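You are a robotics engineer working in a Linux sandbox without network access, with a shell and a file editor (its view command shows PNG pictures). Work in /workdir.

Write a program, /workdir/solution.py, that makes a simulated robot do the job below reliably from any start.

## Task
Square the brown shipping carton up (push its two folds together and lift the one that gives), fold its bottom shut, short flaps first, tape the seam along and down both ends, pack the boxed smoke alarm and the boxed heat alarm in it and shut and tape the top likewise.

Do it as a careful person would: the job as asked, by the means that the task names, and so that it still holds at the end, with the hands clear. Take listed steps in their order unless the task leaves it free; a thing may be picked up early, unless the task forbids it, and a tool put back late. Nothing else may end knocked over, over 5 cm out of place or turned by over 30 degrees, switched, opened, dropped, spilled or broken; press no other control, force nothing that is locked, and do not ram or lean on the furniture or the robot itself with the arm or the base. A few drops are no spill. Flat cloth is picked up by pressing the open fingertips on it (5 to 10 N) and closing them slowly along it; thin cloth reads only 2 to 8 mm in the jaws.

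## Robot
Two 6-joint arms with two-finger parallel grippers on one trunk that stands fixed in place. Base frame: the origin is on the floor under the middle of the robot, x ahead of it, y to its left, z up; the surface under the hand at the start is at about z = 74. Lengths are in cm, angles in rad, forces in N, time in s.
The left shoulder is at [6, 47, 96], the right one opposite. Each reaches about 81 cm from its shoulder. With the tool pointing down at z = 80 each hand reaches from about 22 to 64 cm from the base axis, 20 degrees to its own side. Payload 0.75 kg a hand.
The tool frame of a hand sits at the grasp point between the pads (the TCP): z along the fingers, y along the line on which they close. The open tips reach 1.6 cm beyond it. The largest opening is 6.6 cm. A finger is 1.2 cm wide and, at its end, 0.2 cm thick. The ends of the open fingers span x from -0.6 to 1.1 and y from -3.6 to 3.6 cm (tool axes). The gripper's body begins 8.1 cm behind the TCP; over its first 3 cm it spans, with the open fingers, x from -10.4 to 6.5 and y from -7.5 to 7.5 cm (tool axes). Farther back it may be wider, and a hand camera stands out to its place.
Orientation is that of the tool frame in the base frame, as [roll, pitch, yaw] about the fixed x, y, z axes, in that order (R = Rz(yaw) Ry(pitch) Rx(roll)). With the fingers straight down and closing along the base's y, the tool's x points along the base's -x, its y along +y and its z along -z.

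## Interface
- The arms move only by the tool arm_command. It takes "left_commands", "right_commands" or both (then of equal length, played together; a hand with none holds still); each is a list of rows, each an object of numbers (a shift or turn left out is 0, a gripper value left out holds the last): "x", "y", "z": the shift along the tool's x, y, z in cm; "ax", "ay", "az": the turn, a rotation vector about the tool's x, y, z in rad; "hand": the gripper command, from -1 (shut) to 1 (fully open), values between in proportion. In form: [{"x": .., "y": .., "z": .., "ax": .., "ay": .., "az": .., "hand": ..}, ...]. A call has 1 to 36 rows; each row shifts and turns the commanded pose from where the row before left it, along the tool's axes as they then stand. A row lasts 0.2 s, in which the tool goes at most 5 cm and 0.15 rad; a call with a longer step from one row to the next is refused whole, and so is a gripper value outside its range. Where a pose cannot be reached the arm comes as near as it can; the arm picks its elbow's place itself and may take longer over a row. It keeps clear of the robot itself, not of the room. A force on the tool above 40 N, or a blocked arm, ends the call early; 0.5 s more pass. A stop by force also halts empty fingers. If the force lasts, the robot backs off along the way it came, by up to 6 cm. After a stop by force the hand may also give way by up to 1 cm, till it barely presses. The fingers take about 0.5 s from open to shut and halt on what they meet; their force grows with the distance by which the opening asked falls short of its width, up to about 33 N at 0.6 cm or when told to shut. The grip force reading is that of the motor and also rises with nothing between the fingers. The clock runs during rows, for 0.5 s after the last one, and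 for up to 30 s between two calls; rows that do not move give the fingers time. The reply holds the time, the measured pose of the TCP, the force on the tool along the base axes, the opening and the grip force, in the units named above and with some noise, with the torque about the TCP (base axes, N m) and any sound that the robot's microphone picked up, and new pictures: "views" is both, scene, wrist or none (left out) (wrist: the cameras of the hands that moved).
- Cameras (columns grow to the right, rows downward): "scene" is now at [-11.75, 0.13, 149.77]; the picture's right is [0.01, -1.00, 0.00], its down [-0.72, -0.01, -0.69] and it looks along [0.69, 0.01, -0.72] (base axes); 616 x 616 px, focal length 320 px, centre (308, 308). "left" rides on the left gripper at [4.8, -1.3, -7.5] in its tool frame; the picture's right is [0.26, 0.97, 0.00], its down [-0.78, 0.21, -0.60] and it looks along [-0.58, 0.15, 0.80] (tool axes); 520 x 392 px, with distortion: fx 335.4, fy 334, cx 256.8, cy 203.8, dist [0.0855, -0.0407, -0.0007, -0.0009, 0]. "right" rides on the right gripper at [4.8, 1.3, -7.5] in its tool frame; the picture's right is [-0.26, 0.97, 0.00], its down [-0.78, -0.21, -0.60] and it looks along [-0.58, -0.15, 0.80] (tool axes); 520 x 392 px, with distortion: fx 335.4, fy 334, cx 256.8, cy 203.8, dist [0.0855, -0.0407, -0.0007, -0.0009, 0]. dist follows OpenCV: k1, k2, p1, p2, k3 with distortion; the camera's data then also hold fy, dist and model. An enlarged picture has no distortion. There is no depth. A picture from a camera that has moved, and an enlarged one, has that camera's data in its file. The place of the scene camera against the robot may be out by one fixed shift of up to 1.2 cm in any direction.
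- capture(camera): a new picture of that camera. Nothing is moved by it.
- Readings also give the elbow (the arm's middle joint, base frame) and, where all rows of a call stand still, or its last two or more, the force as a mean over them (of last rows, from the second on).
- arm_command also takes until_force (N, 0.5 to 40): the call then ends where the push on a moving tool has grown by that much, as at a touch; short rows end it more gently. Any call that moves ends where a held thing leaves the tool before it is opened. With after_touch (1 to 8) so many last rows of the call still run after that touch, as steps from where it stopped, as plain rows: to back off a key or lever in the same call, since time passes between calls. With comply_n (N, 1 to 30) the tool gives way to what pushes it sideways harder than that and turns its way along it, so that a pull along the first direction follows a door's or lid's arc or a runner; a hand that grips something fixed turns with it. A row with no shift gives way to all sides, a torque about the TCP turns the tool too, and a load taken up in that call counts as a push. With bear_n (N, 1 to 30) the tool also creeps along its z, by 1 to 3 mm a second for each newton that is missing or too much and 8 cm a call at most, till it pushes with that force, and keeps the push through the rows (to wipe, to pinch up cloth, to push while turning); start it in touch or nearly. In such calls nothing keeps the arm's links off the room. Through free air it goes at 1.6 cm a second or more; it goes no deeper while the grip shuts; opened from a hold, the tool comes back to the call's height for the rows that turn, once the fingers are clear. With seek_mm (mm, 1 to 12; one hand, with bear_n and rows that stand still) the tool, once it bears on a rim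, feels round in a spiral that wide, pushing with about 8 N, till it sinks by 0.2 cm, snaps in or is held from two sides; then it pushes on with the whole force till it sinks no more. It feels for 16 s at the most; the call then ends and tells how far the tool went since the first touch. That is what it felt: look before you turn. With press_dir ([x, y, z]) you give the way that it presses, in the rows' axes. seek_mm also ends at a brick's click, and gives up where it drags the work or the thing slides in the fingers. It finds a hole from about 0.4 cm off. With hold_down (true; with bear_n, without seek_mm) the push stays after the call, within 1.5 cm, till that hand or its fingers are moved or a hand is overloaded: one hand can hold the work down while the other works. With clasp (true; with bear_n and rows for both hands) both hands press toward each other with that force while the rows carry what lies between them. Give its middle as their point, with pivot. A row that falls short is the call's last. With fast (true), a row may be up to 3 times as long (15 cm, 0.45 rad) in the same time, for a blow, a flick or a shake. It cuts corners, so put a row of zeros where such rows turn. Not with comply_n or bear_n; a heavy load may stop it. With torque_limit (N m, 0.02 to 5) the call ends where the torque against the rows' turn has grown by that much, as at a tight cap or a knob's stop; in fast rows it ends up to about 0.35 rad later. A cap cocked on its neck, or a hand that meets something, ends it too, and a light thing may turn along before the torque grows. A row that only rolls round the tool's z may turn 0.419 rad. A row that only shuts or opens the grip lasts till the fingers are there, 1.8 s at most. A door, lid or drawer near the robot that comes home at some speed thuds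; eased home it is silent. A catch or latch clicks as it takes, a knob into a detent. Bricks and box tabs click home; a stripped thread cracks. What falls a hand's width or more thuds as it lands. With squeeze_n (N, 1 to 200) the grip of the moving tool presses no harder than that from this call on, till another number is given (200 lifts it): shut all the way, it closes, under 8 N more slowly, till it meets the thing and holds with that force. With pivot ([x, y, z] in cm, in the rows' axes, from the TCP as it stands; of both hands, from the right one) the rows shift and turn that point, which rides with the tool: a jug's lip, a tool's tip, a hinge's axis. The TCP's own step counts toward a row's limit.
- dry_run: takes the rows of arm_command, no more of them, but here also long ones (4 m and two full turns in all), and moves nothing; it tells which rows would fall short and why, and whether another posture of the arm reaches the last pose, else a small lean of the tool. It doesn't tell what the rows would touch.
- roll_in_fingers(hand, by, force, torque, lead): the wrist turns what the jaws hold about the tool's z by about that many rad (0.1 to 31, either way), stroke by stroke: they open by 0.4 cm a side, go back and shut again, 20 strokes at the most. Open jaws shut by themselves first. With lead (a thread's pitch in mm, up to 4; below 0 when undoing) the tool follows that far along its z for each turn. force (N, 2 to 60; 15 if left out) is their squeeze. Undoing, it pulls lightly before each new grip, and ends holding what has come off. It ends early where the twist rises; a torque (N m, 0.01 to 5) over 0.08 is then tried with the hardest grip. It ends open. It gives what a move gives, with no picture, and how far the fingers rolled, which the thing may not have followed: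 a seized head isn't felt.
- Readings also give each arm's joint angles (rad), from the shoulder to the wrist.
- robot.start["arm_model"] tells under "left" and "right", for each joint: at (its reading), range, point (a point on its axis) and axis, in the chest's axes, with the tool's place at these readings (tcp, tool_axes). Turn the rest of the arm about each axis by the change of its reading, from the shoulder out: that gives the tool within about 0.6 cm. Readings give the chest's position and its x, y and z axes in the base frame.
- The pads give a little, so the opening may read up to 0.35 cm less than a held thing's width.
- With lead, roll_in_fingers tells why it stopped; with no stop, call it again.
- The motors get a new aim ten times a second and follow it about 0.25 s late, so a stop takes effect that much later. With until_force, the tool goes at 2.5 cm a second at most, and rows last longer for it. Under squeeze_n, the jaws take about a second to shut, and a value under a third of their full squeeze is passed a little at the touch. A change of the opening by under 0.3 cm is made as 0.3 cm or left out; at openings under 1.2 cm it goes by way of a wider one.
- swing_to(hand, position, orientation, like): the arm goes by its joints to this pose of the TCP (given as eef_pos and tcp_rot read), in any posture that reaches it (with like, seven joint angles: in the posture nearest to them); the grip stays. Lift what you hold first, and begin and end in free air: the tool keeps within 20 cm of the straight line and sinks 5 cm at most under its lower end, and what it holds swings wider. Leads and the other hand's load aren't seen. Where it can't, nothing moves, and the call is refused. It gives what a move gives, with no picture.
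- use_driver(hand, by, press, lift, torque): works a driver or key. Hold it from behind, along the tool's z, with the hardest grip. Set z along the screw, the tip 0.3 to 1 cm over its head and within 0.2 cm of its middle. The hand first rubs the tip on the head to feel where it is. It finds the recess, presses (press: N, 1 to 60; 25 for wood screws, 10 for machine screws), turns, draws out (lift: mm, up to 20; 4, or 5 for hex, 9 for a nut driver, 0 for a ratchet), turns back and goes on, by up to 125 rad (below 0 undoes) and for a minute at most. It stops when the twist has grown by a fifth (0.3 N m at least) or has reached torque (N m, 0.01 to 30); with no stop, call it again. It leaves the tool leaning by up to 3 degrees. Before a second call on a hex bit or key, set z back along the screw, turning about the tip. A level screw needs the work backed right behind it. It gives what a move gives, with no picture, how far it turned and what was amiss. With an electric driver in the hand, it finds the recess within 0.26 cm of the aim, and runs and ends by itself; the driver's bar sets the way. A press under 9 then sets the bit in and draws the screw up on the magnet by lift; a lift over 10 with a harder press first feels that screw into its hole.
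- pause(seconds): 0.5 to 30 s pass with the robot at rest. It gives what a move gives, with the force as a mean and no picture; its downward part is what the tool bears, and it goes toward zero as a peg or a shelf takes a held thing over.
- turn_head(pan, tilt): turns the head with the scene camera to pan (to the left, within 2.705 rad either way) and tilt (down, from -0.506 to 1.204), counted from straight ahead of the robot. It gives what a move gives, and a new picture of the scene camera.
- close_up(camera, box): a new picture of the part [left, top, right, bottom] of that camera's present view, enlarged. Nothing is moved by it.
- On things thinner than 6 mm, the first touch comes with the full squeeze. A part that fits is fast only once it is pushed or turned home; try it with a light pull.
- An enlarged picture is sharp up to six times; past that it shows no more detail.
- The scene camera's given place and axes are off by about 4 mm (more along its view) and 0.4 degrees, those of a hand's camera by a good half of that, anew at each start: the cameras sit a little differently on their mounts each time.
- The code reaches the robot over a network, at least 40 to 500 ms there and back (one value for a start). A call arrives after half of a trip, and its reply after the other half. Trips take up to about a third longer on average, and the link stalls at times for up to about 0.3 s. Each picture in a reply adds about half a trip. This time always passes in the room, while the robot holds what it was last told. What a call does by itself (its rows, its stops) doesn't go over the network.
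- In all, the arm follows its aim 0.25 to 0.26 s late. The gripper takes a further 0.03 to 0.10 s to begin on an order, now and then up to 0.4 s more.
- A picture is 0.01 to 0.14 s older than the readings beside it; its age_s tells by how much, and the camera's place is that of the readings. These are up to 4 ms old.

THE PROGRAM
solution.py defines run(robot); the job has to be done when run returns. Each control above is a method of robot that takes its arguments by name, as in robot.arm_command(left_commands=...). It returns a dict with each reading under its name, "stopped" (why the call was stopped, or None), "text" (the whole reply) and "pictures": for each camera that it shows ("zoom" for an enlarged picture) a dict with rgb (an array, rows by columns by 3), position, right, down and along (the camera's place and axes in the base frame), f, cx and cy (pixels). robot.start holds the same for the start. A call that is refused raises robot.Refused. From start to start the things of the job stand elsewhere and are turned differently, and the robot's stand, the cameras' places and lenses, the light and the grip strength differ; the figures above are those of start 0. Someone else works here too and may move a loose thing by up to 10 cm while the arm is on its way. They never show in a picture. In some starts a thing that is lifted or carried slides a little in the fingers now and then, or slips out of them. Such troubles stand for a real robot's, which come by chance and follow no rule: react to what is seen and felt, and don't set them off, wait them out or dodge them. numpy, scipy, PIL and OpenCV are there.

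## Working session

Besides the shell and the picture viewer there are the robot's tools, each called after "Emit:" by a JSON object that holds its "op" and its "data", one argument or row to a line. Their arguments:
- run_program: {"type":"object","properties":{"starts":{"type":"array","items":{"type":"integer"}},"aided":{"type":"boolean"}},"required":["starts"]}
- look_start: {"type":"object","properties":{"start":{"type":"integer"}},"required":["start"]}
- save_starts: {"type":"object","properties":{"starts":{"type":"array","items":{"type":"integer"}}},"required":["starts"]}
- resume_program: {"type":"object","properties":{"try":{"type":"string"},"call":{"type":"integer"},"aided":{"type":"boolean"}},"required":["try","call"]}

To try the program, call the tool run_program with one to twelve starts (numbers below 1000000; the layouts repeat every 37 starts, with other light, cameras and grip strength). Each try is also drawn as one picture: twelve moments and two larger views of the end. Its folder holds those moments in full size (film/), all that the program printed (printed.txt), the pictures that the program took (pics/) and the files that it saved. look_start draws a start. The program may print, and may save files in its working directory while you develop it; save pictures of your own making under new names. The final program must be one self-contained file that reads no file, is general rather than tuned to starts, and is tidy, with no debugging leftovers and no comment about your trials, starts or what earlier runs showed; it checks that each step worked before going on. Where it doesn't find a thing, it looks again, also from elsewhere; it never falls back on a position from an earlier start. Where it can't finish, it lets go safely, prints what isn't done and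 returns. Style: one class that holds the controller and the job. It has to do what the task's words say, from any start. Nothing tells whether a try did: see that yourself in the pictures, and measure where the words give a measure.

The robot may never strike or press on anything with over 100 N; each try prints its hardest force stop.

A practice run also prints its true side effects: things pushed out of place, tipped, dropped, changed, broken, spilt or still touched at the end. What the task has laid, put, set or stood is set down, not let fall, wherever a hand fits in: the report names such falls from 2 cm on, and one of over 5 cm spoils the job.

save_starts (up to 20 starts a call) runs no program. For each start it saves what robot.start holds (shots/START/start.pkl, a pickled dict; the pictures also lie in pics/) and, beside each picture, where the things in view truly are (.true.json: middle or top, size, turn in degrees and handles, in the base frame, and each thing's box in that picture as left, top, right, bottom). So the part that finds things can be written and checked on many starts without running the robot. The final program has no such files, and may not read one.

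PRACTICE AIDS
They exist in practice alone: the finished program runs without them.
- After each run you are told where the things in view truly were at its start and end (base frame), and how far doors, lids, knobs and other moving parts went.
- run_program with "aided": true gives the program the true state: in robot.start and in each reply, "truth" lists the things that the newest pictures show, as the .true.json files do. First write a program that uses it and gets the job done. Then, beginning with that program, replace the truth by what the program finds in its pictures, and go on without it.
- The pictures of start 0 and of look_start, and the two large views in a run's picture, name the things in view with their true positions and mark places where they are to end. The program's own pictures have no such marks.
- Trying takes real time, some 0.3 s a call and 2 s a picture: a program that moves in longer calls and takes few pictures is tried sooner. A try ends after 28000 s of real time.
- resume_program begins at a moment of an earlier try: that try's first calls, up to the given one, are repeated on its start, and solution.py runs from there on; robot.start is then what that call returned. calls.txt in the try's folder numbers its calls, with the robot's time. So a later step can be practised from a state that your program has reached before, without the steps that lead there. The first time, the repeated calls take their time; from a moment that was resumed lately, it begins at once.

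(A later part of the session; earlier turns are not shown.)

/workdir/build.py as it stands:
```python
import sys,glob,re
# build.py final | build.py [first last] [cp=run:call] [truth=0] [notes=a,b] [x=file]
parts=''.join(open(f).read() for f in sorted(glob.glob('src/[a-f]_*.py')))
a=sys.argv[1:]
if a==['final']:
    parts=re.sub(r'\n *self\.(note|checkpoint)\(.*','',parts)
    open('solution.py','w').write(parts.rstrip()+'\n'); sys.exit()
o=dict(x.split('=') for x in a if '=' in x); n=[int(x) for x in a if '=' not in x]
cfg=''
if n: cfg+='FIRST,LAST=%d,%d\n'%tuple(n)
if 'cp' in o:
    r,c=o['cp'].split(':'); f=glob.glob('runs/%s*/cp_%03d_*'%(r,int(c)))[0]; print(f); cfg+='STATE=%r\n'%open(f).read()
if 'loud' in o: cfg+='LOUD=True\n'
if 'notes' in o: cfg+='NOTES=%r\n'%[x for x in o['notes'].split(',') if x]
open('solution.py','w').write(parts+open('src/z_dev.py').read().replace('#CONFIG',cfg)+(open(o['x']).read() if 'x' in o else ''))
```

View /workdir/m.png

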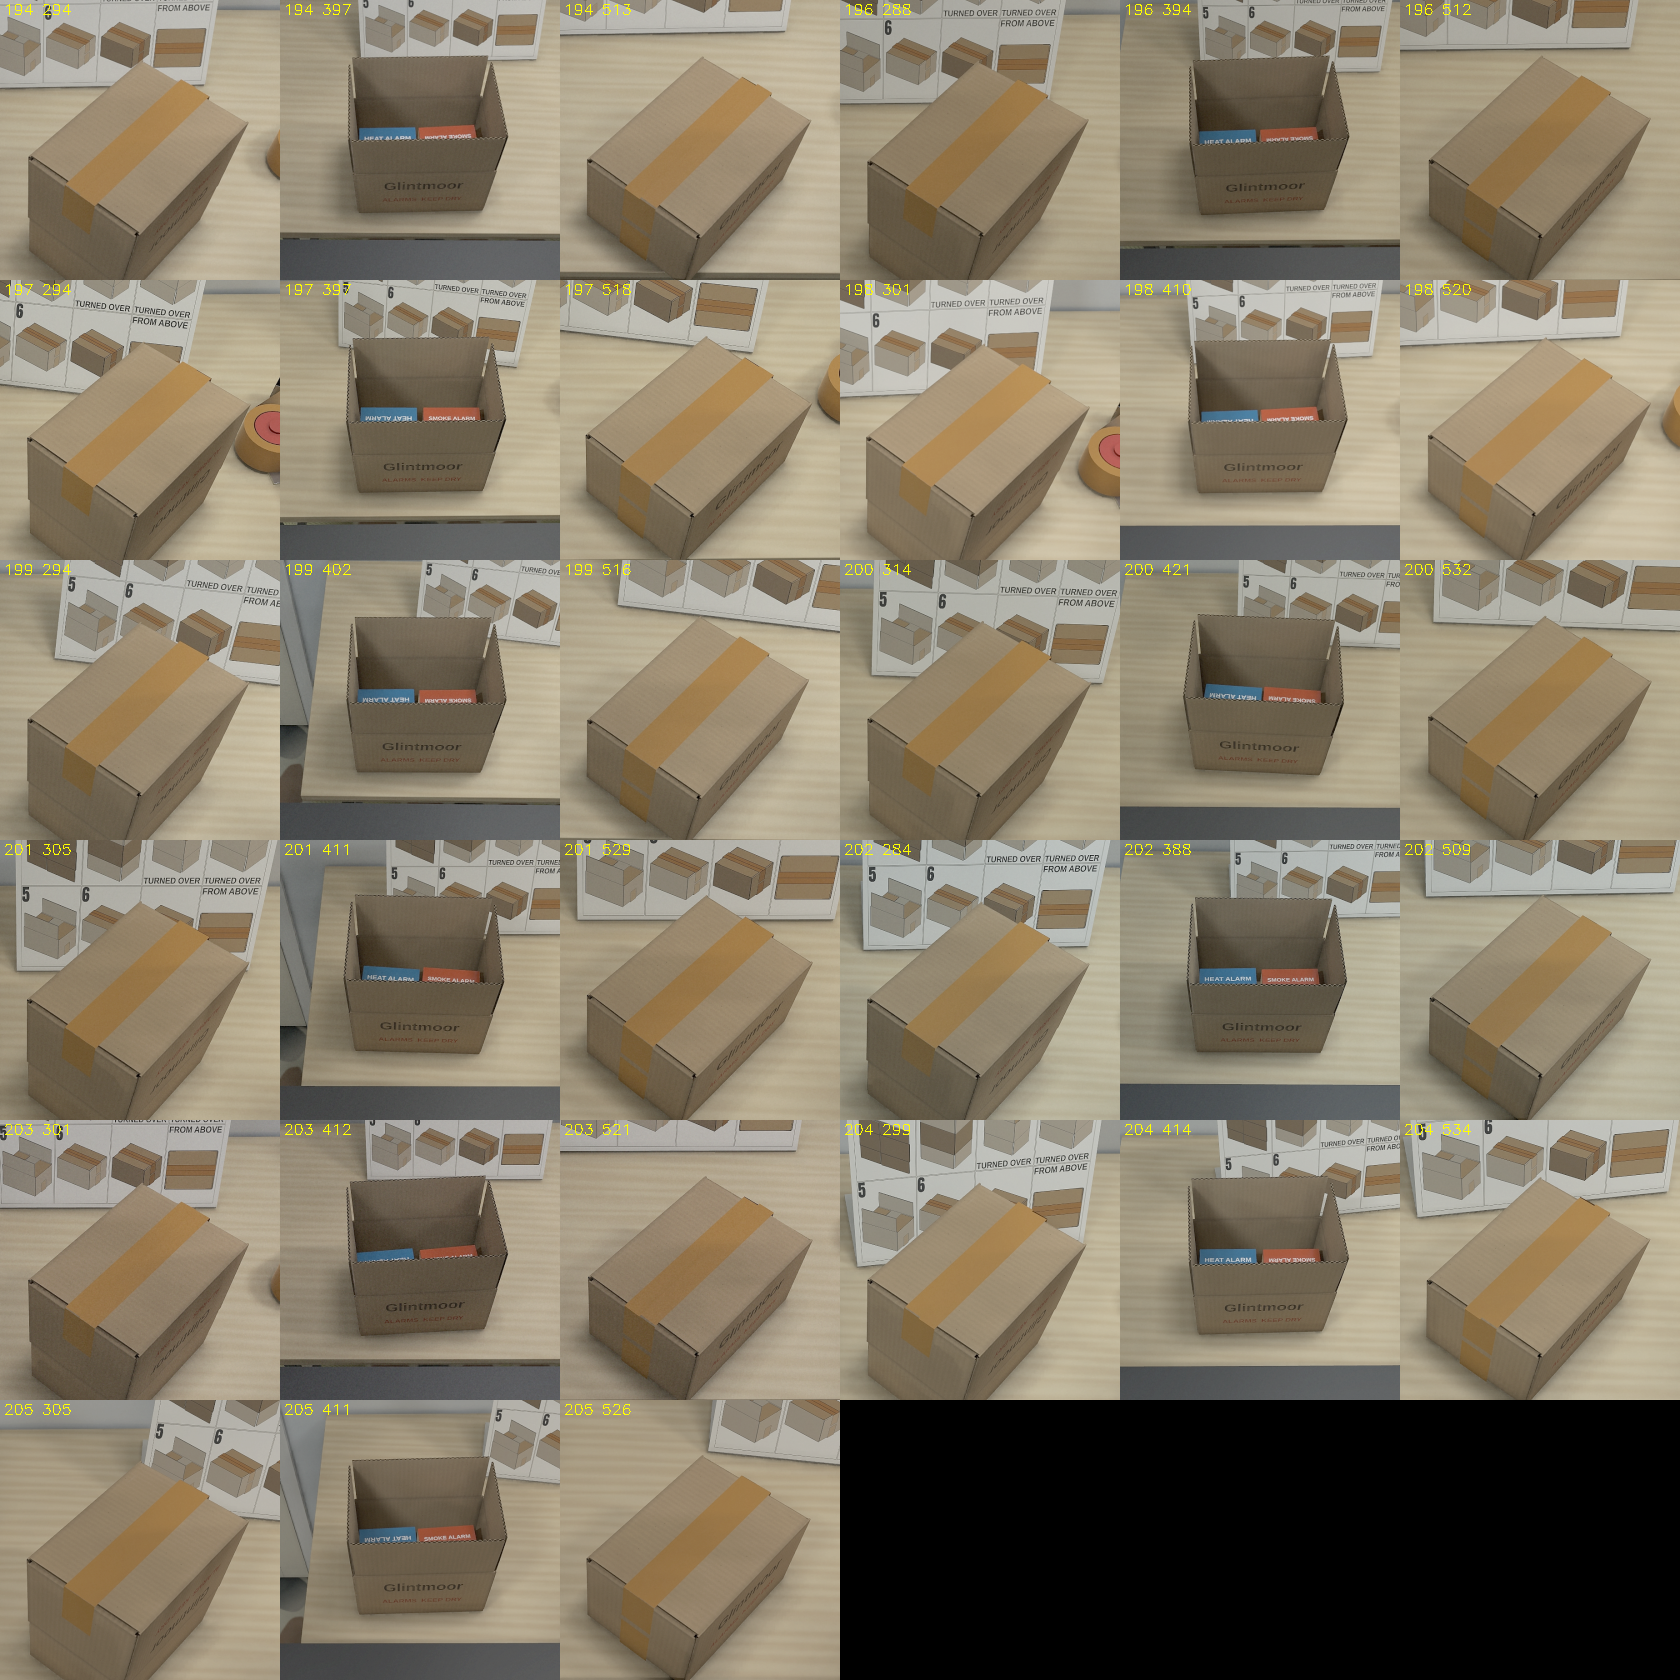

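```bash
cd /workdir && python3 build.py 0 5 notes=x && sed -n 1,125p src/a_head.py | grep -v '^$' | head -130
```

```text
"""Erects a flat shipping carton, tapes its bottom, packs two boxed alarms and tapes its top.
Lengths are in cm, forces in N and angles in degrees, except for joint angles (rad).
A carton's frame has y along the seam, z up, and its origin in the middle of the
opening that faces up, level with the hinges of the short flaps.
"""
import re
from contextlib import suppress
from functools import cache, partial
from itertools import cycle, product, takewhile
from typing import NamedTuple, Optional
import cv2
import numpy as np
from numpy.lib.stride_tricks import sliding_window_view
from scipy.optimize import least_squares, minimize
from scipy.spatial.transform import Rotation
SIDE = {"left": 1, "right": -1}
OTHER = {"left": "right", "right": "left"}
UP = np.array([0.0, 0.0, 1.0])
DOWN = np.diag([-1.0, 1.0, -1.0])  # fingers down, closing along y
class Trouble(Exception):
    """A step of the job did not work."""
def vec(*values):
    return np.array(values, float)
def unit(v):
    return v / np.linalg.norm(v)
def turn(rotvec):
    return Rotation.from_rotvec(rotvec).as_matrix()
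def rotvec(rot):
    return Rotation.from_matrix(rot).as_rotvec()
def rx(angle):
    return turn([np.radians(angle), 0, 0])
def ry(angle):
    return turn([0, np.radians(angle), 0])
def rz(angle):
    return turn([0, 0, np.radians(angle)])
def sin(angle):
    return np.sin(np.radians(angle))
def cos(angle):
    return np.cos(np.radians(angle))
def wrap(angle, period=360):
    return (angle + period / 2) % period - period / 2
class Place(NamedTuple):
    """An upright frame."""
    origin: np.ndarray
    yaw: float
    @property
    def rot(self):
        return rz(self.yaw)
    def at(self, x, y, z):
        return self.origin + self.rot @ vec(x, y, z)
    def local(self, point):
        return (point - self.origin) @ self.rot
    def raised(self, height):
        return Place(self.origin + height * UP, self.yaw)
    def level(self, z):
        return self.raised(z - self.origin[2])
    def toward(self, other, share):
        return Place(self.origin + share * (other.origin - self.origin),
                     self.yaw + share * (other.yaw - self.yaw))
    def distance(self, other):
        return np.linalg.norm((other.origin - self.origin)[:2])
class Frame(NamedTuple):
    """The frame of a thing that need not be upright."""
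    origin: np.ndarray
    rot: np.ndarray
    @classmethod
    def held(cls, pose, grasp):
        """From the pose of the tool, and from its pose in the thing's frame."""
        rot = pose.rot @ grasp.rot.T
        return cls(pose.pos - rot @ grasp.pos, rot)
    def local(self, point):
        return (point - self.origin) @ self.rot
# ---------------------------------------------------------------------------- the arms
SHOULDER = {"left": vec(6, 47, 96), "right": vec(6, -47, 96)}
JOINT_SIGN = {"left": vec(-1, 1, 1, -1, 1, -1), "right": np.ones(6)}
JOINT_LOW = vec(-3.054, -1.815, 0.035, -3.054, 0.1, -3.054)  # the wrist bends one way only
JOINT_HIGH = vec(3.054, 1.221, 3.106, 3.054, 2.199, 3.054)
UPPER_ARM, FOREARM, HAND = vec(5.96, 0, 30), 30.0, 19.98
REACH = 59.5  # from shoulder to wrist; a straighter arm follows poorly
STIFFNESS = vec(74, 270, 280, 74, 160, 11)  # N m / rad
FRICTION = vec(2.8, 0.6, 7.1, 3.8, 4.5, 2.6) / 1000  # rad by which a moving joint trails
SHOULDER_FRICTION = 0.029  # more of it, per metre that the hand reaches out
SAG = 9.2  # weight of the hand that the controller does not make up for
OPEN = 6.6
```

Emit:
{"op": "run_program", "data": {
  "starts": [195],
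  "aided": true
}}

```text
start 195: the program ran to its end; ended at 458 s after 260 calls; force stops 0; side effects: sh smoke is still touched; sh heat is still touched; picture: runs/176_start195/film.png
truly, at the start (base frame, cm): boxed smoke alarm middle [45.8, 6.5, 79.2], turned -18.0 degrees; brown shipping carton inside top [35.1, -12.5, 82.8], turned -91.0 degrees; boxed heat alarm middle [57.1, 18.6, 79.2], turned 166.0 degrees; brown shipping carton front bottom flap middle [30.2, -12.4, 74.2], turned to 0.0 degrees (shut 90.0, open 0.0); brown shipping carton left bottom flap middle [30.6, -8.9, 74.9], turned to 0.0 degrees (shut 90.0, open 0.0); brown shipping carton back bottom flap middle [29.8, -29.4, 75.2], turned to 0.0 degrees (shut 90.0, open 0.0); brown shipping carton left wall middle [40.9, -9.1, 74.9], turned to 2.0 degrees (shut 90.0, open 0.0); brown shipping carton back wall middle [40.5, -29.6, 75.2], turned to 178.0 degrees (shut 90.0, open 0.0); brown shipping carton left top flap middle [51.1, -9.3, 74.9], turned to 0.0 degrees (shut 90.0, open 0.0); brown shipping carton front top flap middle [51.4, -12.8, 74.2], turned to 0.0 degrees (shut 90.0, open 0.0); brown shipping carton back top flap middle [51.1, -29.8, 75.2], turned to 0.0 degrees (shut 90.0, open 0.0)
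truly, at the end (base frame, cm): brown shipping carton middle [32.3, -20.9, 88.9], turned -41.0 degrees; boxed smoke alarm middle [-5.8, -3.8, 88.5], turned 92.0 degrees; brown shipping carton inside top [38.0, -14.4, 94.6], turned -41.0 degrees; boxed heat alarm middle [7.3, -3.2, 88.5], turned -88.0 degrees; brown shipping carton front bottom flap middle [35.1, -17.7, 95.2], turned to 90.1 degrees (shut 90.0, open 0.0); brown shipping carton right bottom flap middle [44.0, -19.5, 94.8], turned to 90.0 degrees (shut 90.0, open 0.0); brown shipping carton right wall middle [47.2, -22.4, 88.9], turned to 89.7 degrees (shut 90.0, open 0.0); brown shipping carton back bottom flap middle [40.9, -11.1, 95.2], turned to 90.3 degrees (shut 90.0, open 0.0); brown shipping carton left bottom flap middle [32.1, -9.3, 94.8], turned to 90.0 degrees (shut 90.0, open 0.0); brown shipping carton front top flap middle [32.4, -20.9, 78.3], turned to 1.3 degrees (shut 90.0, open 0.0); brown shipping carton left wall middle [28.8, -6.4, 88.9], turned to 89.7 degrees (shut 90.0, open 0.0); brown shipping carton right top flap middle [47.2, -22.4, 78.7], turned to -0.0 degrees (shut 90.0, open 0.0); brown shipping carton back wall middle [43.7, -7.8, 88.9], turned to 90.3 degrees (shut 90.0, open 0.0); red tape gun middle [48.0, -53.4, 76.9], turned 5.0 degrees
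truly, parts that move: brown shipping carton front bottom flap turns from 90 (shut) to 0 (open) degrees: 0 at the start, -4.1 to 90.3 on the way, 90.1 at the end; brown shipping carton left bottom flap turns from 90 (shut) to 0 (open) degrees: 0 at the start, 0 to 104.1 on the way, 90 at the end; brown shipping carton back bottom flap turns from 90 (shut) to 0 (open) degrees: 0 at the start, -5.5 to 90.3 on the way, 90.3 at the end; brown shipping carton left wall turns from 90 (shut) to 0 (open) degrees: 2 at the start, 2 to 135 on the way, 89.7 at the end; brown shipping carton back wall turns from 90 (shut) to 0 (open) degrees: 178 at the start, 45 to 178 on the way, 90.3 at the end; brown shipping carton left top flap turns from 90 (shut) to 0 (open) degrees: 0 at the start, 0 to 0 on the way, 0 at the end; brown shipping carton front top flap turns from 90 (shut) to 0 (open) degrees: 0 at the start, 0 to 3.1 on the way, 1.3 at the end; brown shipping carton back top flap turns from 90 (shut) to 0 (open) degrees: 0 at the start, -0.5 to 3.5 on the way, 0.6 at the end
260 end  | (38.0 -14.4 88.9|49) wall 90 B 90 - 90 90 T - - 1 -
```

```bash
cd /workdir && sed -n '/^class View/,/^class CartonPacker/p' src/b_vision.py | head -230
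```

```text
class View:
    """A picture from a camera whose place and axes are put right by `correction`."""

    def __init__(self, picture, correction, table_tint=np.zeros(3)):
        self.picture, self.tint = picture, tints(picture["rgb"]) - table_tint.astype(np.float32)
        self.correct(correction)
        light, red, yellow = cv2.split(self.tint)
        grey = np.clip(-5 * (red + yellow + 0.1), 0, 1) * (red > -0.35)
        doubt = 1 - grey * np.clip(0.1 - light, 0.6, 0.9)  # grey may be the robot, in front of the thing
        deck = self.mask([cuboid((0, DECK_EDGE), (-70, 70), [DECK])], 0, light.shape[::-1])
        glare = np.where(yellow < -0.12, np.interp(light, [-1.2, -0.3, 0.2], [-1, 0, 0.2]), -1)

        def evidence(excess):
            excess = np.clip(excess, -1, 1)
            return np.where(excess < 0, excess * doubt, excess)

        is_red, is_tape = (red - 0.6 * yellow - 0.3) / 0.15, np.minimum(yellow - 0.22, red - 0.15) / 0.06
        is_card = np.minimum((red + 0.6 * yellow - 0.06) / 0.03, -is_red)
        self.evidence = {"card": np.where(deck, -0.1, evidence(is_card)),
                         "red": np.maximum(evidence(is_red), glare),
                         "blue": np.maximum(evidence((-red - 0.3) / 0.1), glare),
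                         "white": np.minimum(2 * grey - 1, np.clip(5 * (light + 0.6), -1, 1)),
                         "handle": evidence(is_red),
                         "tape": evidence(is_tape),
                         "roll": evidence(np.maximum(is_red, is_tape)),
                         "dark": np.clip(np.minimum(-5 * (light + 0.95), 8 * (red + 0.4)), -1, 1)}

    def correct(self, correction):
        self.position = self.picture["position"] + correction[:3]
        self.axes = turn(correction[3:]) @ np.array([self.picture[axis] for axis in ("right", "down", "along")])

    def pixels(self, points):
        seen = (points - self.position) @ self.axes.T
        return self.picture["f"] * seen[..., :2] / seen[..., 2:] + vec(self.picture["cx"], self.picture["cy"])

    def scale(self, point):
        """Pixels to the centimetre at that point."""
        return self.picture["f"] / ((point - self.position) @ self.axes[2])

    def sample(self, layer, points):
        columns, rows = np.clip(self.pixels(points), 0, vec(*layer.shape[1::-1]) - 1).astype(int).T
        return layer[rows, columns]

    def mask(self, solids, corner, size):
        mask = np.zeros(size[::-1], np.uint8)
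        for solid in solids:
            pixels = np.clip(self.pixels(solid) - corner - 0.5, -1e4, 1e4)
            outline = cv2.convexHull(np.round(16 * pixels).astype(np.int32))
            cv2.fillConvexPoly(mask, outline, 1, shift=4)
        return mask

    def cover(self, shape, place, *form):
        """The evidence within a shape's outline, roughly in square centimetres and as a share of it."""
        total, area, rot = 0.0, 1.0, place.rot
        for colour, solids in shape(place.local(self.position), *form).items():
            layer, solids = self.evidence[colour], [place.origin + solid @ rot.T for solid in solids]
            pixels = self.pixels(np.vstack(solids))
            low = np.clip(pixels.min(axis=0).astype(int) - 1, 0, np.array(layer.shape[::-1]) - 1)
            high = np.clip(pixels.max(axis=0).astype(int) + 2, low + 1, layer.shape[::-1])
            mask = self.mask(solids, low, high - low)
            total += float((layer[low[1]:high[1], low[0]:high[0]] * mask).sum())
            area += cv2.countNonZero(mask)
        return total * ((self.position[2] - TABLE) / self.picture["f"]) ** 2, total / area

    def climb(self, shape, posed, count):
        """The values near zero at which `posed` puts the shape over the most evidence."""
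        values = np.zeros(count)
        for size in (2, -0.6, 0.3):
            simplex = values + size * np.eye(count + 1, count, -1)
            values = minimize(lambda values: -self.cover(shape, *posed(values))[0], values, method="Nelder-Mead",
                              options={"initial_simplex": simplex, "xatol": 0.03, "fatol": 0.3}).x
        return values

    def fit(self, shape, guess, *form):
        """The best place near the guess and the best form, and their share of evidence."""
        def posed(values):
            return (Place(guess.at(*values[:2], 0), guess.yaw + 4 * values[2]), *(form + 4 * values[3:]))

        best = posed(self.climb(shape, posed, 3 + len(form)))
        return (*best, self.cover(shape, *best)[1])

    def fit_grasp(self, shape, pose, grasp):
        """How a thing sits between pads that close along its y, and the share of evidence."""
        def slid(values):
            return Aim(grasp.pos + vec(values[0], 0, values[1]), ry(3 * values[2]) @ grasp.rot)

        best = slid(self.climb(shape, lambda values: [Frame.held(pose, slid(values))], 3))
        return best, self.cover(shape, Frame.held(pose, best))[1]

    def search(self, shape, spots, yaws, forms):
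        """The likeliest place and form of a shape whose first solid is over one of the spots."""
        guesses = []
        for form in forms:
            colour, solids = next(iter(shape(UP, *form).items()))
            middle = solids[0].mean(axis=0)
            layer = cv2.dilate(self.evidence[colour], np.ones((5, 5)))
            guesses += [(Place(spot - rz(yaw) @ (middle * vec(1, 1, 0)), yaw), *form) for yaw in yaws
                        for spot in spots[self.sample(layer, spots + middle[2] * UP) > 0.5]]
        guesses = sorted(guesses, key=lambda guess: -self.cover(shape, *guess)[0])[:5]
        fits = [self.fit(shape, *guess)[:-1] for guess in guesses]
        return max(fits, key=lambda fit: self.cover(shape, *fit)[0], default=None)

    def fingertips(self, pose):
        """The pixel at which the tips of a hand's shut fingers are seen, and how clearly."""
        tip = pose.pos + pose.rot @ TIP
        radius, reach = (int(size * self.scale(tip)) for size in (1.6, 3.5))
        corner = self.pixels(tip).astype(int) - radius
        disc = cv2.circle(np.zeros((2 * radius + 1,) * 2, np.float32), (radius, radius), radius, 1, -1)
        fingers = self.mask([pose.pos + SHUT_FINGERS @ pose.rot.T], corner, disc.shape)
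        template = disc * (fingers - fingers[disc > 0].mean()).astype(np.float32)
        window = cv2.getRectSubPix(self.evidence["dark"], (2 * (radius + reach) + 1,) * 2,
                                   tuple(map(float, corner + radius)))
        _, match, _, found = cv2.minMaxLoc(cv2.matchTemplate(window, template, cv2.TM_CCORR))
        return self.pixels(tip) + found - reach, match / np.abs(template).sum()
```

```bash
cd /workdir && python3 - <<'EOF'
import glob,os
d='runs/175_start195'
pics=[os.path.basename(f)[:-4] for f in sorted(glob.glob(d+'/pics/*.png'))][3:]
calls=[l.split() for l in open(d+'/calls.txt')]
k=0
out=[]
for c in calls:
    p=''
    if c[3] in('capture','close_up','turn_head'): p=pics[k]; k+=1
    if 252<=int(c[0])<=352: out.append(f"{c[0]}:{c[1]}:{c[3][:3]}{'='+p if p else ''}")
print(' '.join(out))
EOF
cat x13.py; ls runs/176_start195 | head -40; cat vt.py | head -40; sed -n 125,175p src/a_head.py | grep -v '^$' | head -5; grep -n "GUN_\|HANDLE\|_BLOCK\|WRIST_ROOM" src/a_head.py
```

```text
252:416.3:arm 253:422.5:arm 254:422.6:clo=291_zoom 255:424.7:arm 256:426.5:arm 257:428.1:arm 258:429.7:arm 259:430.9:arm 260:432.1:arm 261:433.1:arm 262:435.1:arm 263:439.7:arm 264:441.3:arm 265:442.2:arm 266:443.6:arm 267:445.6:arm 268:446.4:swi 269:447.2:swi 270:447.3:clo=308_zoom 271:452.0:arm 272:453.0:arm 273:453.8:arm 274:454.6:arm 275:455.4:arm 276:455.4:clo=314_zoom 277:458.1:arm 278:458.2:clo=316_zoom 279:458.5:cap=317_scene 280:459.4:clo=318_zoom 281:459.6:cap=319_scene 282:459.9:clo=320_zoom 283:460.1:cap=321_scene 284:460.4:clo=322_zoom 285:460.6:cap=323_scene 286:461.4:clo=324_zoom 287:461.6:cap=325_scene 288:462.4:clo=326_zoom 289:467.2:arm 290:468.8:arm 291:470.0:arm 292:470.8:arm 293:471.7:arm 294:472.0:clo=332_zoom 295:474.1:arm 296:474.9:arm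 297:475.7:arm 298:476.5:arm 299:477.9:arm 300:480.3:arm 301:481.7:arm 302:482.7:arm 303:484.7:arm 304:489.3:arm 305:490.1:swi 306:490.9:swi 307:495.1:arm 308:497.4:arm 309:499.2:arm 310:500.1:arm 311:501.1:arm 312:502.1:arm 313:503.1:arm 314:504.1:arm 315:505.2:arm 316:506.2:arm 317:507.2:arm 318:508.2:arm 319:509.2:arm 320:510.1:arm 321:511.1:arm 322:512.1:arm 323:513.1:arm 324:514.0:arm 325:515.0:arm 326:516.0:arm 327:517.0:arm 328:518.6:arm 329:519.5:arm 330:521.1:arm 331:523.9:arm 332:524.0:clo=372_zoom 333:528.9:arm 334:529.9:arm 335:530.6:arm 336:531.5:arm 337:531.6:clo=377_zoom 338:534.3:arm 339:534.4:clo=379_zoom 340:534.5:cap=380_scene 341:535.3:clo=381_zoom 342:535.6:cap=382_scene 343:535.9:clo=383_zoom 344:536.1:cap=384_scene 345:536.4:clo=385_zoom 346:536.6:cap=386_scene 347:537.4:clo=387_zoom 348:541.2:arm 349:548.4:arm 350:552.3:arm 351:552.4:cap=391_scene 352:553.1:clo=392_zoom
def gun_log(job, tag):
    job.look(vec(42,-58,88), 34); job.save(tag)
    t = job.robot.T.get('red tape gun')
    if not t: return log(tag, 'no gun', loud=True)
    c = np.array(t['centre']); h = np.array(t.get('handles', [c + 1e-3])[0]); d = c - h
    log(tag, c, 'yaw', t['yaw'], 'tilt', t['tilt'], 'axis', d, 'lean_x %.0f' % np.degrees(np.arctan2(d[0], -d[2])), 'tcp', job.measured('right').pos, loud=True)

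def wrap_calls(job):
    real = job.play
    def play(steps):
        n = len(steps.get('right', []))
        if job.gripping and n > 12:
            for i in range(0, n, 6): real({h: s[i:i + 6] for h, s in steps.items()}); gun_log(job, 'step')
        else:
            real(steps)
            if job.gripping and n > 1: gun_log(job, 'play')
    job.play = play

def custom(job):
    job.robot.n = 525
    job.astray.add('tape gun')
    job.carton = Place(vec(37.5,-14.5,86.4),49)
    for h in SIDE: job.restart_from(h, job.reading(h)); job.jaw[h] = None
    job.swing('right', HOME['right'])
    wrap_calls(job)
    gun = job.find_fallen('tape gun')
    job.relay_gun(gun, -1)
    gun_log(job, 'end')
calls.txt
cp_000_0_getting_ready.b64
cp_027_1_setting_the_boxes_aside.b64
cp_074_2_squaring_the_carton_up.b64
cp_127_3_standing_the_carton_bottom_up.b64
cp_144_4_folding_the_bottom_shut.b64
cp_178_5_taping_the_bottom.b64
cp_259_6_end.b64
film
film.png
g006_tip.json
g006_tip.png
g008_tip.json
g008_tip.png
g010_tip.json
g010_tip.png
g012_tip.json
g012_tip.png
g014_tip.json
g014_tip.png
g016_tip.json
g016_tip.png
g018_tip.json
g018_tip.png
g020_tip.json
g020_tip.png
g022_tip.json
g022_tip.png
g024_tip.json
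g024_tip.png
g027_tape_gun.json
g027_tape_gun.png
g029_smoke_alarm.json
g029_smoke_alarm.png
g031_heat_alarm.json
g031_heat_alarm.png
g048_smoke_alarm.json
g048_smoke_alarm.png
g050_heat_alarm.json
g050_heat_alarm.png
# offline vision test on old snapshots
import json,glob,sys,time
exec(''.join(open(f).read() for f in sorted(glob.glob('src/[ab]_*.py'))))
np.set_printoptions(precision=2,suppress=True,linewidth=170)
exec(open('src/z_dev.py').read().split('def true_carton')[1].join(['def true_carton','']).split('def run')[0])
def load(f,ref=vec(4.73,.122,.282),corr=np.zeros(6)):
    f=glob.glob('runs/'+f+'.json')[0]; j=json.load(open(f)); p={k:(np.array(v) if isinstance(v,list) and k!='truth' else v) for k,v in j.items()}; p['rgb']=cv2.imread(f[:-4]+'png')[:,:,::-1]
    return View(p,corr,ref),{t['name'].replace('brown shipping carton ',''):t for t in j['truth'] or []}
def draw(v,shape,place,*form):
    im=(255*(v.picture['rgb'][:,:,::-1]/255.)**.7).astype(np.uint8).copy()
    for c,S in shape(place.local(v.position),*form).items():
        for s in S: cv2.polylines(im,[cv2.convexHull((16*(v.pixels(place.origin+s@place.rot.T)-.5)).astype(np.int32))],True,(0,255,0),1,cv2.LINE_AA,4)
    return im
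def sheet(ims,cols=3,S=420):
    ims=[cv2.resize(i,(S,S),interpolation=cv2.INTER_AREA) for i in ims]
    while len(ims)%cols: ims.append(ims[0]*0)
    cv2.imwrite('m.png',np.vstack([np.hstack(ims[i:i+cols]) for i in range(0,len(ims),cols)]))
if __name__=='__main__':
    ims=[]
    def rep(n,v,shape,g,*form):
        t=time.time(); r=v.fit(shape,Place(g.origin+vec(1.5,-2,0),g.yaw+6),*form); print(n,r[0].origin-g.origin,round(r[0].yaw-g.yaw,1),np.array(r[1:]),'%.2fs'%(time.time()-t)); ims.append(draw(v,shape,*r[:-1]))
    for f in('057*/g051_flat','057*/g067_flat'):
        v,T=load(f); t=T['inside']; p=Place(vec(*t['top'][:2],TABLE),t['yaw']+90); rep(f,v,flat_shape,Place(p.at(5.7,-8.5,0),p.yaw))
    for f in('057*/g090_tube','057*/g102_tube'):
        v,T=load(f); t=T['inside']; p=Place(vec(*t['top'][:2],TABLE),t['yaw']+90); a=T['left wall']['now'] if 'left wall' in T else 180-T['back wall']['now']; print(a); rep(f,v,tube_shape,Place(p.at(5.7,12,0),p.yaw),a+7)
    for f,e,sh,y in(('060*/g115_bottom_open','bottom',0,0),('060*/g153_bottom_shut','bottom',1,0),('060*/g160_bottom_shut','bottom',1,50),('062*/g386_end','top',1,50),('062*/g289_top_open','top',0,0)):
        v,T=load(f); p=true_carton(T,Place(vec(38,-8,90),y)); rep(f,v,carton_shape(HINGES[e],sh),Place(np.r_[p.origin[:2],HINGES[e]],p.yaw))
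    v,T=load('060*/g169_gun'); t=T['red tape gun']; rep('gun',v,gun_shape,Place(vec(*t['centre'][:2],TABLE),t['yaw']))
    for f in glob.glob('runs/061*/g*box.json'):
        v,T=load(f[5:-5])
        if v.picture['f']>400:
            n=min(BOXES,key=lambda n:np.linalg.norm(v.pixels(np.array(T['boxed '+n]['centre']))-308)); t=T['boxed '+n]; rep(n,v,box_shape(BOXES[n]),Place(vec(*t['centre'][:2],t['foot_top_z'][0]),t['yaw']))
    sheet(ims,4,320)
OPEN = 6.6
def forward(hand, q):
    """TCP position, tool axes and Jacobian (m, rad) at the joint angles q."""
    upper = turn([0, 0, q[0]]) @ turn([0, q[1], 0])
    lower = upper @ turn([0, q[2], 0])
```

```bash
cd /workdir && sed -n '/^class CartonPacker/,$p' src/c_motion.py | grep -v 'self.note' | head -330
```

```text
class CartonPacker:
    """The controller of both arms, and the job."""

    def __init__(self, robot):
        self.robot = robot
        self.reply = robot.start
        self.aim, self.commanded, self.loaded, self.heading, self.trim = {}, {}, {}, {}, {}
        self.jaw = {hand: None for hand in SIDE}
        self.adrift = set()  # the hands whose command is known only roughly, since a stop
        self.correction = np.zeros(6)  # of the scene camera: a shift and a turn
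        self.offset = {hand: np.zeros(6) for hand in SIDE}  # of the joints, from what they read
        self.table_tint = np.zeros(3)
        self.overview = None
        self.gripping, self.put_back = None, None  # the hand that has a box or the gun, and how to be rid of it
        self.seen = {}  # the shape and place of each thing when it was last found
        self.carton = None
        self.unpacked = list(BOXES)
        self.astray = set()  # the things that were reached for and not set down
        self.bands = dict.fromkeys(BOXES, BAND)  # none shows at the top of a box that stands on a side
        self.gun_home, self.gun_grasp = None, GUN_GRASP
        self.rises = cycle((0.78, 0.68, 0.86, 0.6))  # heights at which to try the right fold
        self.heard = []
        self.gaps = {"bottom": 0.4, "top": -0.1}  # how far off the seam the long flaps gape
        self.endings = cycle(((TAIL, 8), (TAIL - 0.7, 8), (TAIL - 0.7, 5.5)))  # height and push on the far wall
        self.ending = next(self.endings)
        self.taped = set()  # the ends that have had a whole strip
        for hand in SIDE:
            self.restart_from(hand, self.reading(hand))

    # ------------------------------------------------------------------------ motion

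    def reading(self, hand):
        rot = Rotation.from_euler("xyz", self.reply[hand + "_tcp_rot"]).as_matrix()
        return Aim(np.array(self.reply[hand + "_eef_pos"], float), rot)

    def measured(self, hand):
        return offset_pose(hand, self.reading(hand), self.offset[hand])

    def tool_point(self, hand, tip):
        pose = self.measured(hand)
        return pose.pos + pose.rot @ tip

    def miss(self, hand):
        """How far the hand reads off its aim."""
        return self.measured(hand).pos - self.aim[hand].pos

    def opening(self, hand):
        return self.reply[hand + "_gripper_width"]

    def restart_from(self, hand, pose):
        self.commanded[hand], self.aim[hand] = pose, offset_pose(hand, pose, self.offset[hand])
        self.loaded[hand] = inverse(hand, pose.pos, pose.rot) + self.offset[hand]
        self.heading[hand], self.trim[hand] = np.zeros(6), np.zeros(6)

    def command_for(self, hand, aim):
        """The pose to command so that the soft, sticky joints come to rest at the aim."""
        q = inverse(hand, aim.pos, aim.rot)
        pos, rot, jacobian = forward(hand, q)
        if np.linalg.norm(pos - aim.pos) > 1.5:
            raise Trouble(f"the {hand} hand cannot reach {aim.pos.round()}")
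        lever = jacobian.T @ np.r_[UP, np.cross(-0.1 * rot[:, 2], UP)]
        loaded = q + (jacobian.T @ aim.wrench + SAG * lever) / STIFFNESS
        self.heading[hand] = np.clip(self.heading[hand] + (loaded - self.loaded[hand]) / 0.002, -1, 1)
        self.loaded[hand] = loaded
        friction = FRICTION + SHOULDER_FRICTION * abs(lever[1]) * np.eye(6)[1]
        q = loaded + friction * self.heading[hand] + self.trim[hand] - self.offset[hand]
        low = JOINT_LOW + vec(0, 0, 0.22, 0, -0.1, 0)
        return Aim(*forward(hand, np.clip(q, low + 0.01, JOINT_HIGH - 0.01))[:2], aim.jaw)

    def play(self, steps):
        """Runs one row per aim; `steps` has a list of equal length for each moving hand."""
        hands = list(steps)
        poses, sources = [[self.commanded[hand] for hand in hands]], []
        for index, aims in enumerate(zip(*steps.values())):
            before, after = poses[-1], [self.command_for(hand, aim) for hand, aim in zip(hands, aims)]
            parts = max(a.steps_to(b, 4.9, 0.145) for a, b in zip(before, after))
            poses += [[a.toward(b, (i + 1) / parts) for a, b in zip(before, after)] for i in range(parts)]
            sources += [index] * parts
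        for first in range(0, len(sources), 36):
            chunk = poses[first:first + 37]
            self.reply = self.robot.arm_command(**{
                hand + "_commands": [self.row(hand, a[i], b[i]) for a, b in zip(chunk, chunk[1:])]
                for i, hand in enumerate(hands)})
            self.heard += re.findall("rip|snap", "".join(re.findall("heard:.*", self.reply["text"])))
            if self.reply["stopped"] or "out of reach" in self.reply["text"]:
                row = re.search(r"row (\d+)", self.reply["stopped"] or "")
                done = sources[min(first + int(row.group(1)), len(sources) - 1)] if row else 0
                rest = {hand: aims[done:] for hand, aims in steps.items()}
                return self.after_stop(rest)
            self.commanded.update(zip(hands, chunk[-1]))
        self.aim.update({hand: aims[-1] for hand, aims in steps.items()})

    def after_stop(self, rest):
        """Goes on if the jaws merely lost touch with something that they were pushing."""
        reason, aims = self.reply["stopped"], dict(self.aim)
        for hand in SIDE if reason else rest:
            self.restart_from(hand, self.reading(hand))
            self.adrift.add(hand)
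            self.jaw[hand] = None
        if not reason or "left the tool" not in reason:
            raise Trouble(reason or "a pose was out of reach")
        if self.gripping and f"({self.gripping} hand)" in reason:
            self.gripping = None
            raise Trouble("a thing slipped out of the fingers")
        count = len(next(iter(rest.values())))
        self.play({hand: rest.get(hand, [aims[hand]] * count) for hand in SIDE})

    def row(self, hand, before, after):
        values = np.r_[(after.pos - before.pos) @ before.rot, rotvec(before.rot.T @ after.rot)]
        row = dict(zip(("x", "y", "z", "ax", "ay", "az"), values.tolist()))
        if after.jaw is not None and after.jaw != self.jaw[hand]:
            self.jaw[hand] = after.jaw
            row["hand"] = 2 * after.jaw / OPEN - 1
        return row

    def move(self, speed=3.0, **ways):
        """Takes hands in straight lines, side by side, through an aim or a list of aims each."""
        ways = {hand: [self.aim[hand]] + (way if isinstance(way, list) else [way]) for hand, way in ways.items()}
        steps = {hand: [] for hand in ways}
        for leg in range(1, min(map(len, ways.values()))):
            count = max(way[leg - 1].steps_to(way[leg], speed, 0.04 + 0.03 * speed) for way in ways.values())
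            for hand, way in ways.items():
                steps[hand] += [way[leg - 1].toward(way[leg], (i + 1) / count) for i in range(count)]
        self.play(steps)

    def move_both(self, pairs, speed=3.0):
        self.move(speed, **{hand: [pair[hand] for pair in pairs] for hand in pairs[0]})

    def travel(self, **goals):
        """Takes hands by their joints to far poses, never lower than the line from start to goal."""
        ends = {hand: [inverse(hand, aim.pos, aim.rot) for aim in (self.aim[hand], goal)]
                for hand, goal in goals.items()}
        count = 2 + int(max((np.abs(b - a) * vec(15, 13, 11, 8, 8, 7.5)).max() for a, b in ends.values()))
        outline, shares, steps = hand_outline(OPEN), np.linspace(0, 1, count + 1), {}
        for hand, (start, end) in ends.items():
            poses = [forward(hand, start + share * (end - start))[:2] for share in shares]
            lows = np.array([pos[2] + (outline @ rot[2]).min() for pos, rot in poses])
            lifts = np.maximum(lows[0] + shares * (lows[-1] - lows[0]) - lows, 0)
            steps[hand] = [self.aim[hand].toward(goals[hand], share)._replace(pos=pos + lift * UP, rot=rot)
                           for share, (pos, rot), lift in zip(shares, poses, lifts)][1:]
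        self.play(steps)

    def settle(self, *hands, limit=1.7):
        """Trims the commands until hands in free air read what they are aimed at."""
        self.check_arrival(*hands, limit=limit)
        for _ in range(3):
            off = [hand for hand in hands if np.linalg.norm(self.miss(hand)) > 0.15]
            if not off:
                return
            for hand in off:
                aim, pose = self.aim[hand], self.measured(hand)
                error = inverse(hand, aim.pos, aim.rot) - inverse(hand, pose.pos, pose.rot)
                self.trim[hand] = np.clip(self.trim[hand] + 0.8 * error, -0.04, 0.04)
                self.heading[hand] = np.where(np.abs(error) > 0.0015, np.sign(error), self.heading[hand])
            self.play({hand: [self.aim[hand]] for hand in off})

    def check_arrival(self, *hands, limit=1.7):
        for hand in hands:
            if np.linalg.norm(self.miss(hand)) > limit:
                raise Trouble(f"the {hand} hand ran into something")

    def felt(self, hand):
        """The force on the hand beyond the one it is aimed to exert, judged by how its joints are bent."""
        aim, pose = self.aim[hand], self.measured(hand)
        q = inverse(hand, pose.pos, pose.rot)
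        bent = q - inverse(hand, aim.pos, aim.rot)
        return np.linalg.lstsq(forward(hand, q)[2][:3].T / STIFFNESS[:, None], bent, rcond=None)[0]

    def touch_down(self, *hands):
        """Lowers hands until both their motors and their lag tell of a touch, and aims them at where they rest."""
        def rests(hand):
            force = self.reply[hand + "_force"][2]
            lags = self.felt(hand)[2] > 5 or self.miss(hand)[2] > 0.45
            return force > friction.setdefault(hand, force) + 2.5 and lags

        free, friction = hands, {}
        for _ in range(18):
            self.move(0.11, **{hand: self.aim[hand].shifted(-0.2 * UP) for hand in free})
            free = [hand for hand in free if not rests(hand)]
            if not free:
                self.aim.update({hand: self.aim[hand].shifted(self.miss(hand)[2] * UP) for hand in hands})
                return
        raise Trouble("a hand found nothing to rest on")

    def grip(self, hand, width, put_back):
        self.play({hand: [self.aim[hand]._replace(jaw=0)] * 3})
        if abs(self.opening(hand) - width) > 0.6:
            raise Trouble(f"the {hand} hand missed what it was to take")
        self.gripping, self.put_back = hand, put_back

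    def release(self, hand, jaw=OPEN):
        self.gripping = None
        self.play({hand: [self.aim[hand]._replace(jaw=jaw)] * 3})

    def lift(self, height, *hands):
        """Takes the push off and then raises hands straight up from where they are."""
        relaxed = {hand: self.aim[hand].slack()._replace(pos=self.measured(hand).pos) for hand in hands}
        self.move(2.0, **{hand: [aim, aim.shifted(height * UP)] for hand, aim in relaxed.items()})

    @staticmethod
    def hovering(hand, place, spot, rot, height):
        """The margin of the joints with the fingertips on a spot of a thing, and that high over it."""
        aim = Aim.touching(place.at(*spot), place.rot @ rot, LOWER_CORNER)
        return joint_margin(hand, [aim, aim.shifted(height * UP)])

    def drag(self, name, start, goal, contacts, hover):
        """Slides a thing under open fingertips; `contacts` has each hand's point and axes in the thing's frame."""
        def pressing(place, heights, press=0.0):
            aims = {}
            for (hand, (spot, rot)), height in zip(contacts.items(), np.broadcast_to(heights, len(contacts))):
                pull = 0.4 * unit(goal.at(*spot) - start.at(*spot) + 0.01)
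                aims[hand] = Aim.touching(place.at(*spot) + height * UP, place.rot @ rot, LOWER_CORNER, OPEN,
                                          press * (pull - UP))
            return aims

        self.travel(**{hand: drawn_in(hand, aim) for hand, aim in pressing(start, 14).items()})
        self.move(**pressing(start, hover))
        self.settle(*contacts)
        self.confirm(name)
        self.move(0.5, **pressing(start, 0.6))
        self.touch_down(*contacts)
        levels = [min(self.aim[hand].pos[2] - aim.pos[2], 0.1) for hand, aim in pressing(start, 0).items()]
        self.move_both([pressing(start.toward(goal, share), levels, 9) for share in np.linspace(0, 1, 5)], 1.2)
        self.lift(16, *contacts)
        self.go_home(*contacts)

    def clasp(self, name, clasping, way, squeeze):
        """Carries a thing between both hands; `clasping` gives their aims for a stage of the way, a gap and a push."""
        def raised(stage, gap, height):
            return {hand: aim.shifted(height * UP) for hand, aim in clasping(stage, gap).items()}

        first, last = way[0], way[-1]
        self.travel(**raised(first, 5, 16))
        self.move(**raised(first, 4.5, 10))
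        self.confirm(name)
        self.move(2.0, **clasping(first, 3))
        self.settle(*SIDE)
        self.confirm(name)
        self.move_both([clasping(first)] + [clasping(stage, 0, squeeze) for stage in way], 1.2)
        self.move_both([clasping(last), clasping(last, 3)], 1.0)
        self.move(**raised(last, 6, 16))
        self.go_home(*SIDE)

    def swing(self, hand, pose):
        """Takes a hand in free air to a pose by the robot's own means, after which its command is known exactly."""
        joints = np.insert(inverse(hand, pose.pos, pose.rot) * JOINT_SIGN[hand], 2, 0)
        try:
            self.reply = self.robot.swing_to(hand=hand, position=pose.pos.tolist(), like=joints.tolist(),
                                             orientation=Rotation.from_matrix(pose.rot).as_euler("xyz").tolist())
        except self.robot.Refused as refusal:
            raise Trouble(f"the {hand} arm found no way") from refusal
        self.restart_from(hand, pose)
        self.adrift.discard(hand)

    def regain_commands(self):
        """Both hands have to be in free air."""
        for hand in sorted(self.adrift):
            with suppress(Trouble):
                self.swing(hand, self.commanded[hand])

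    def go_home(self, *hands):
        for hand in hands:
            self.trim[hand] = np.zeros(6)
        self.travel(**{hand: HOME[hand] for hand in hands})

    def rise(self, hand, pose, level):
        """Takes a hand up from a pose to that level, or as far as its arm reaches."""
        way = [drawn_in(hand, pose.shifted(height * UP)) for height in np.arange(0, max(level - pose.pos[2], 5), 2)]
        with suppress(Trouble):
            self.move(2.5, **{hand: way[:1] + list(takewhile(lambda aim: joint_margin(hand, [aim]) > -0.05, way))})

    def retreat(self, hand):
        """Lets go of whatever a hand touches and takes it out of the way."""
        self.trim[hand] = np.zeros(6)
        eased = self.measured(hand).shifted(0.3 * UP)
        opened = eased._replace(jaw=min(self.opening(hand) + 2.5, OPEN))
        backed = opened.shifted(-3 * opened.rot[:, 2])
        for aims in ([eased, eased, opened, opened], [backed]):
            with suppress(Trouble):
                self.move(2.0, **{hand: aims})
        self.rise(hand, backed, 110)
        try:
            self.go_home(hand)
        except Trouble:
            self.swing(hand, HOME[hand])

    def clear_hands(self):
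        """Puts back what is held and takes both hands out of the way."""
        holder = self.gripping
        if holder and self.opening(holder) > 1:
            self.rise(holder, self.measured(holder), 118)
            self.retreat(OTHER[holder])
            self.regain_commands()
            with suppress(Trouble):
                self.put_back()
        self.gripping = None
        for hand in SIDE:
            if np.linalg.norm(self.measured(hand).pos - HOME[hand].pos) > 3:
                self.retreat(hand)

    def persist(self, action, *args, tries=4):
        """Does something that begins by looking, and begins it again if it goes wrong."""
        for tries_left in reversed(range(tries)):
            self.regain_commands()
            try:
                return action(*args)
            except Trouble as trouble:
                if not tries_left:
                    raise
                self.clear_hands()
```

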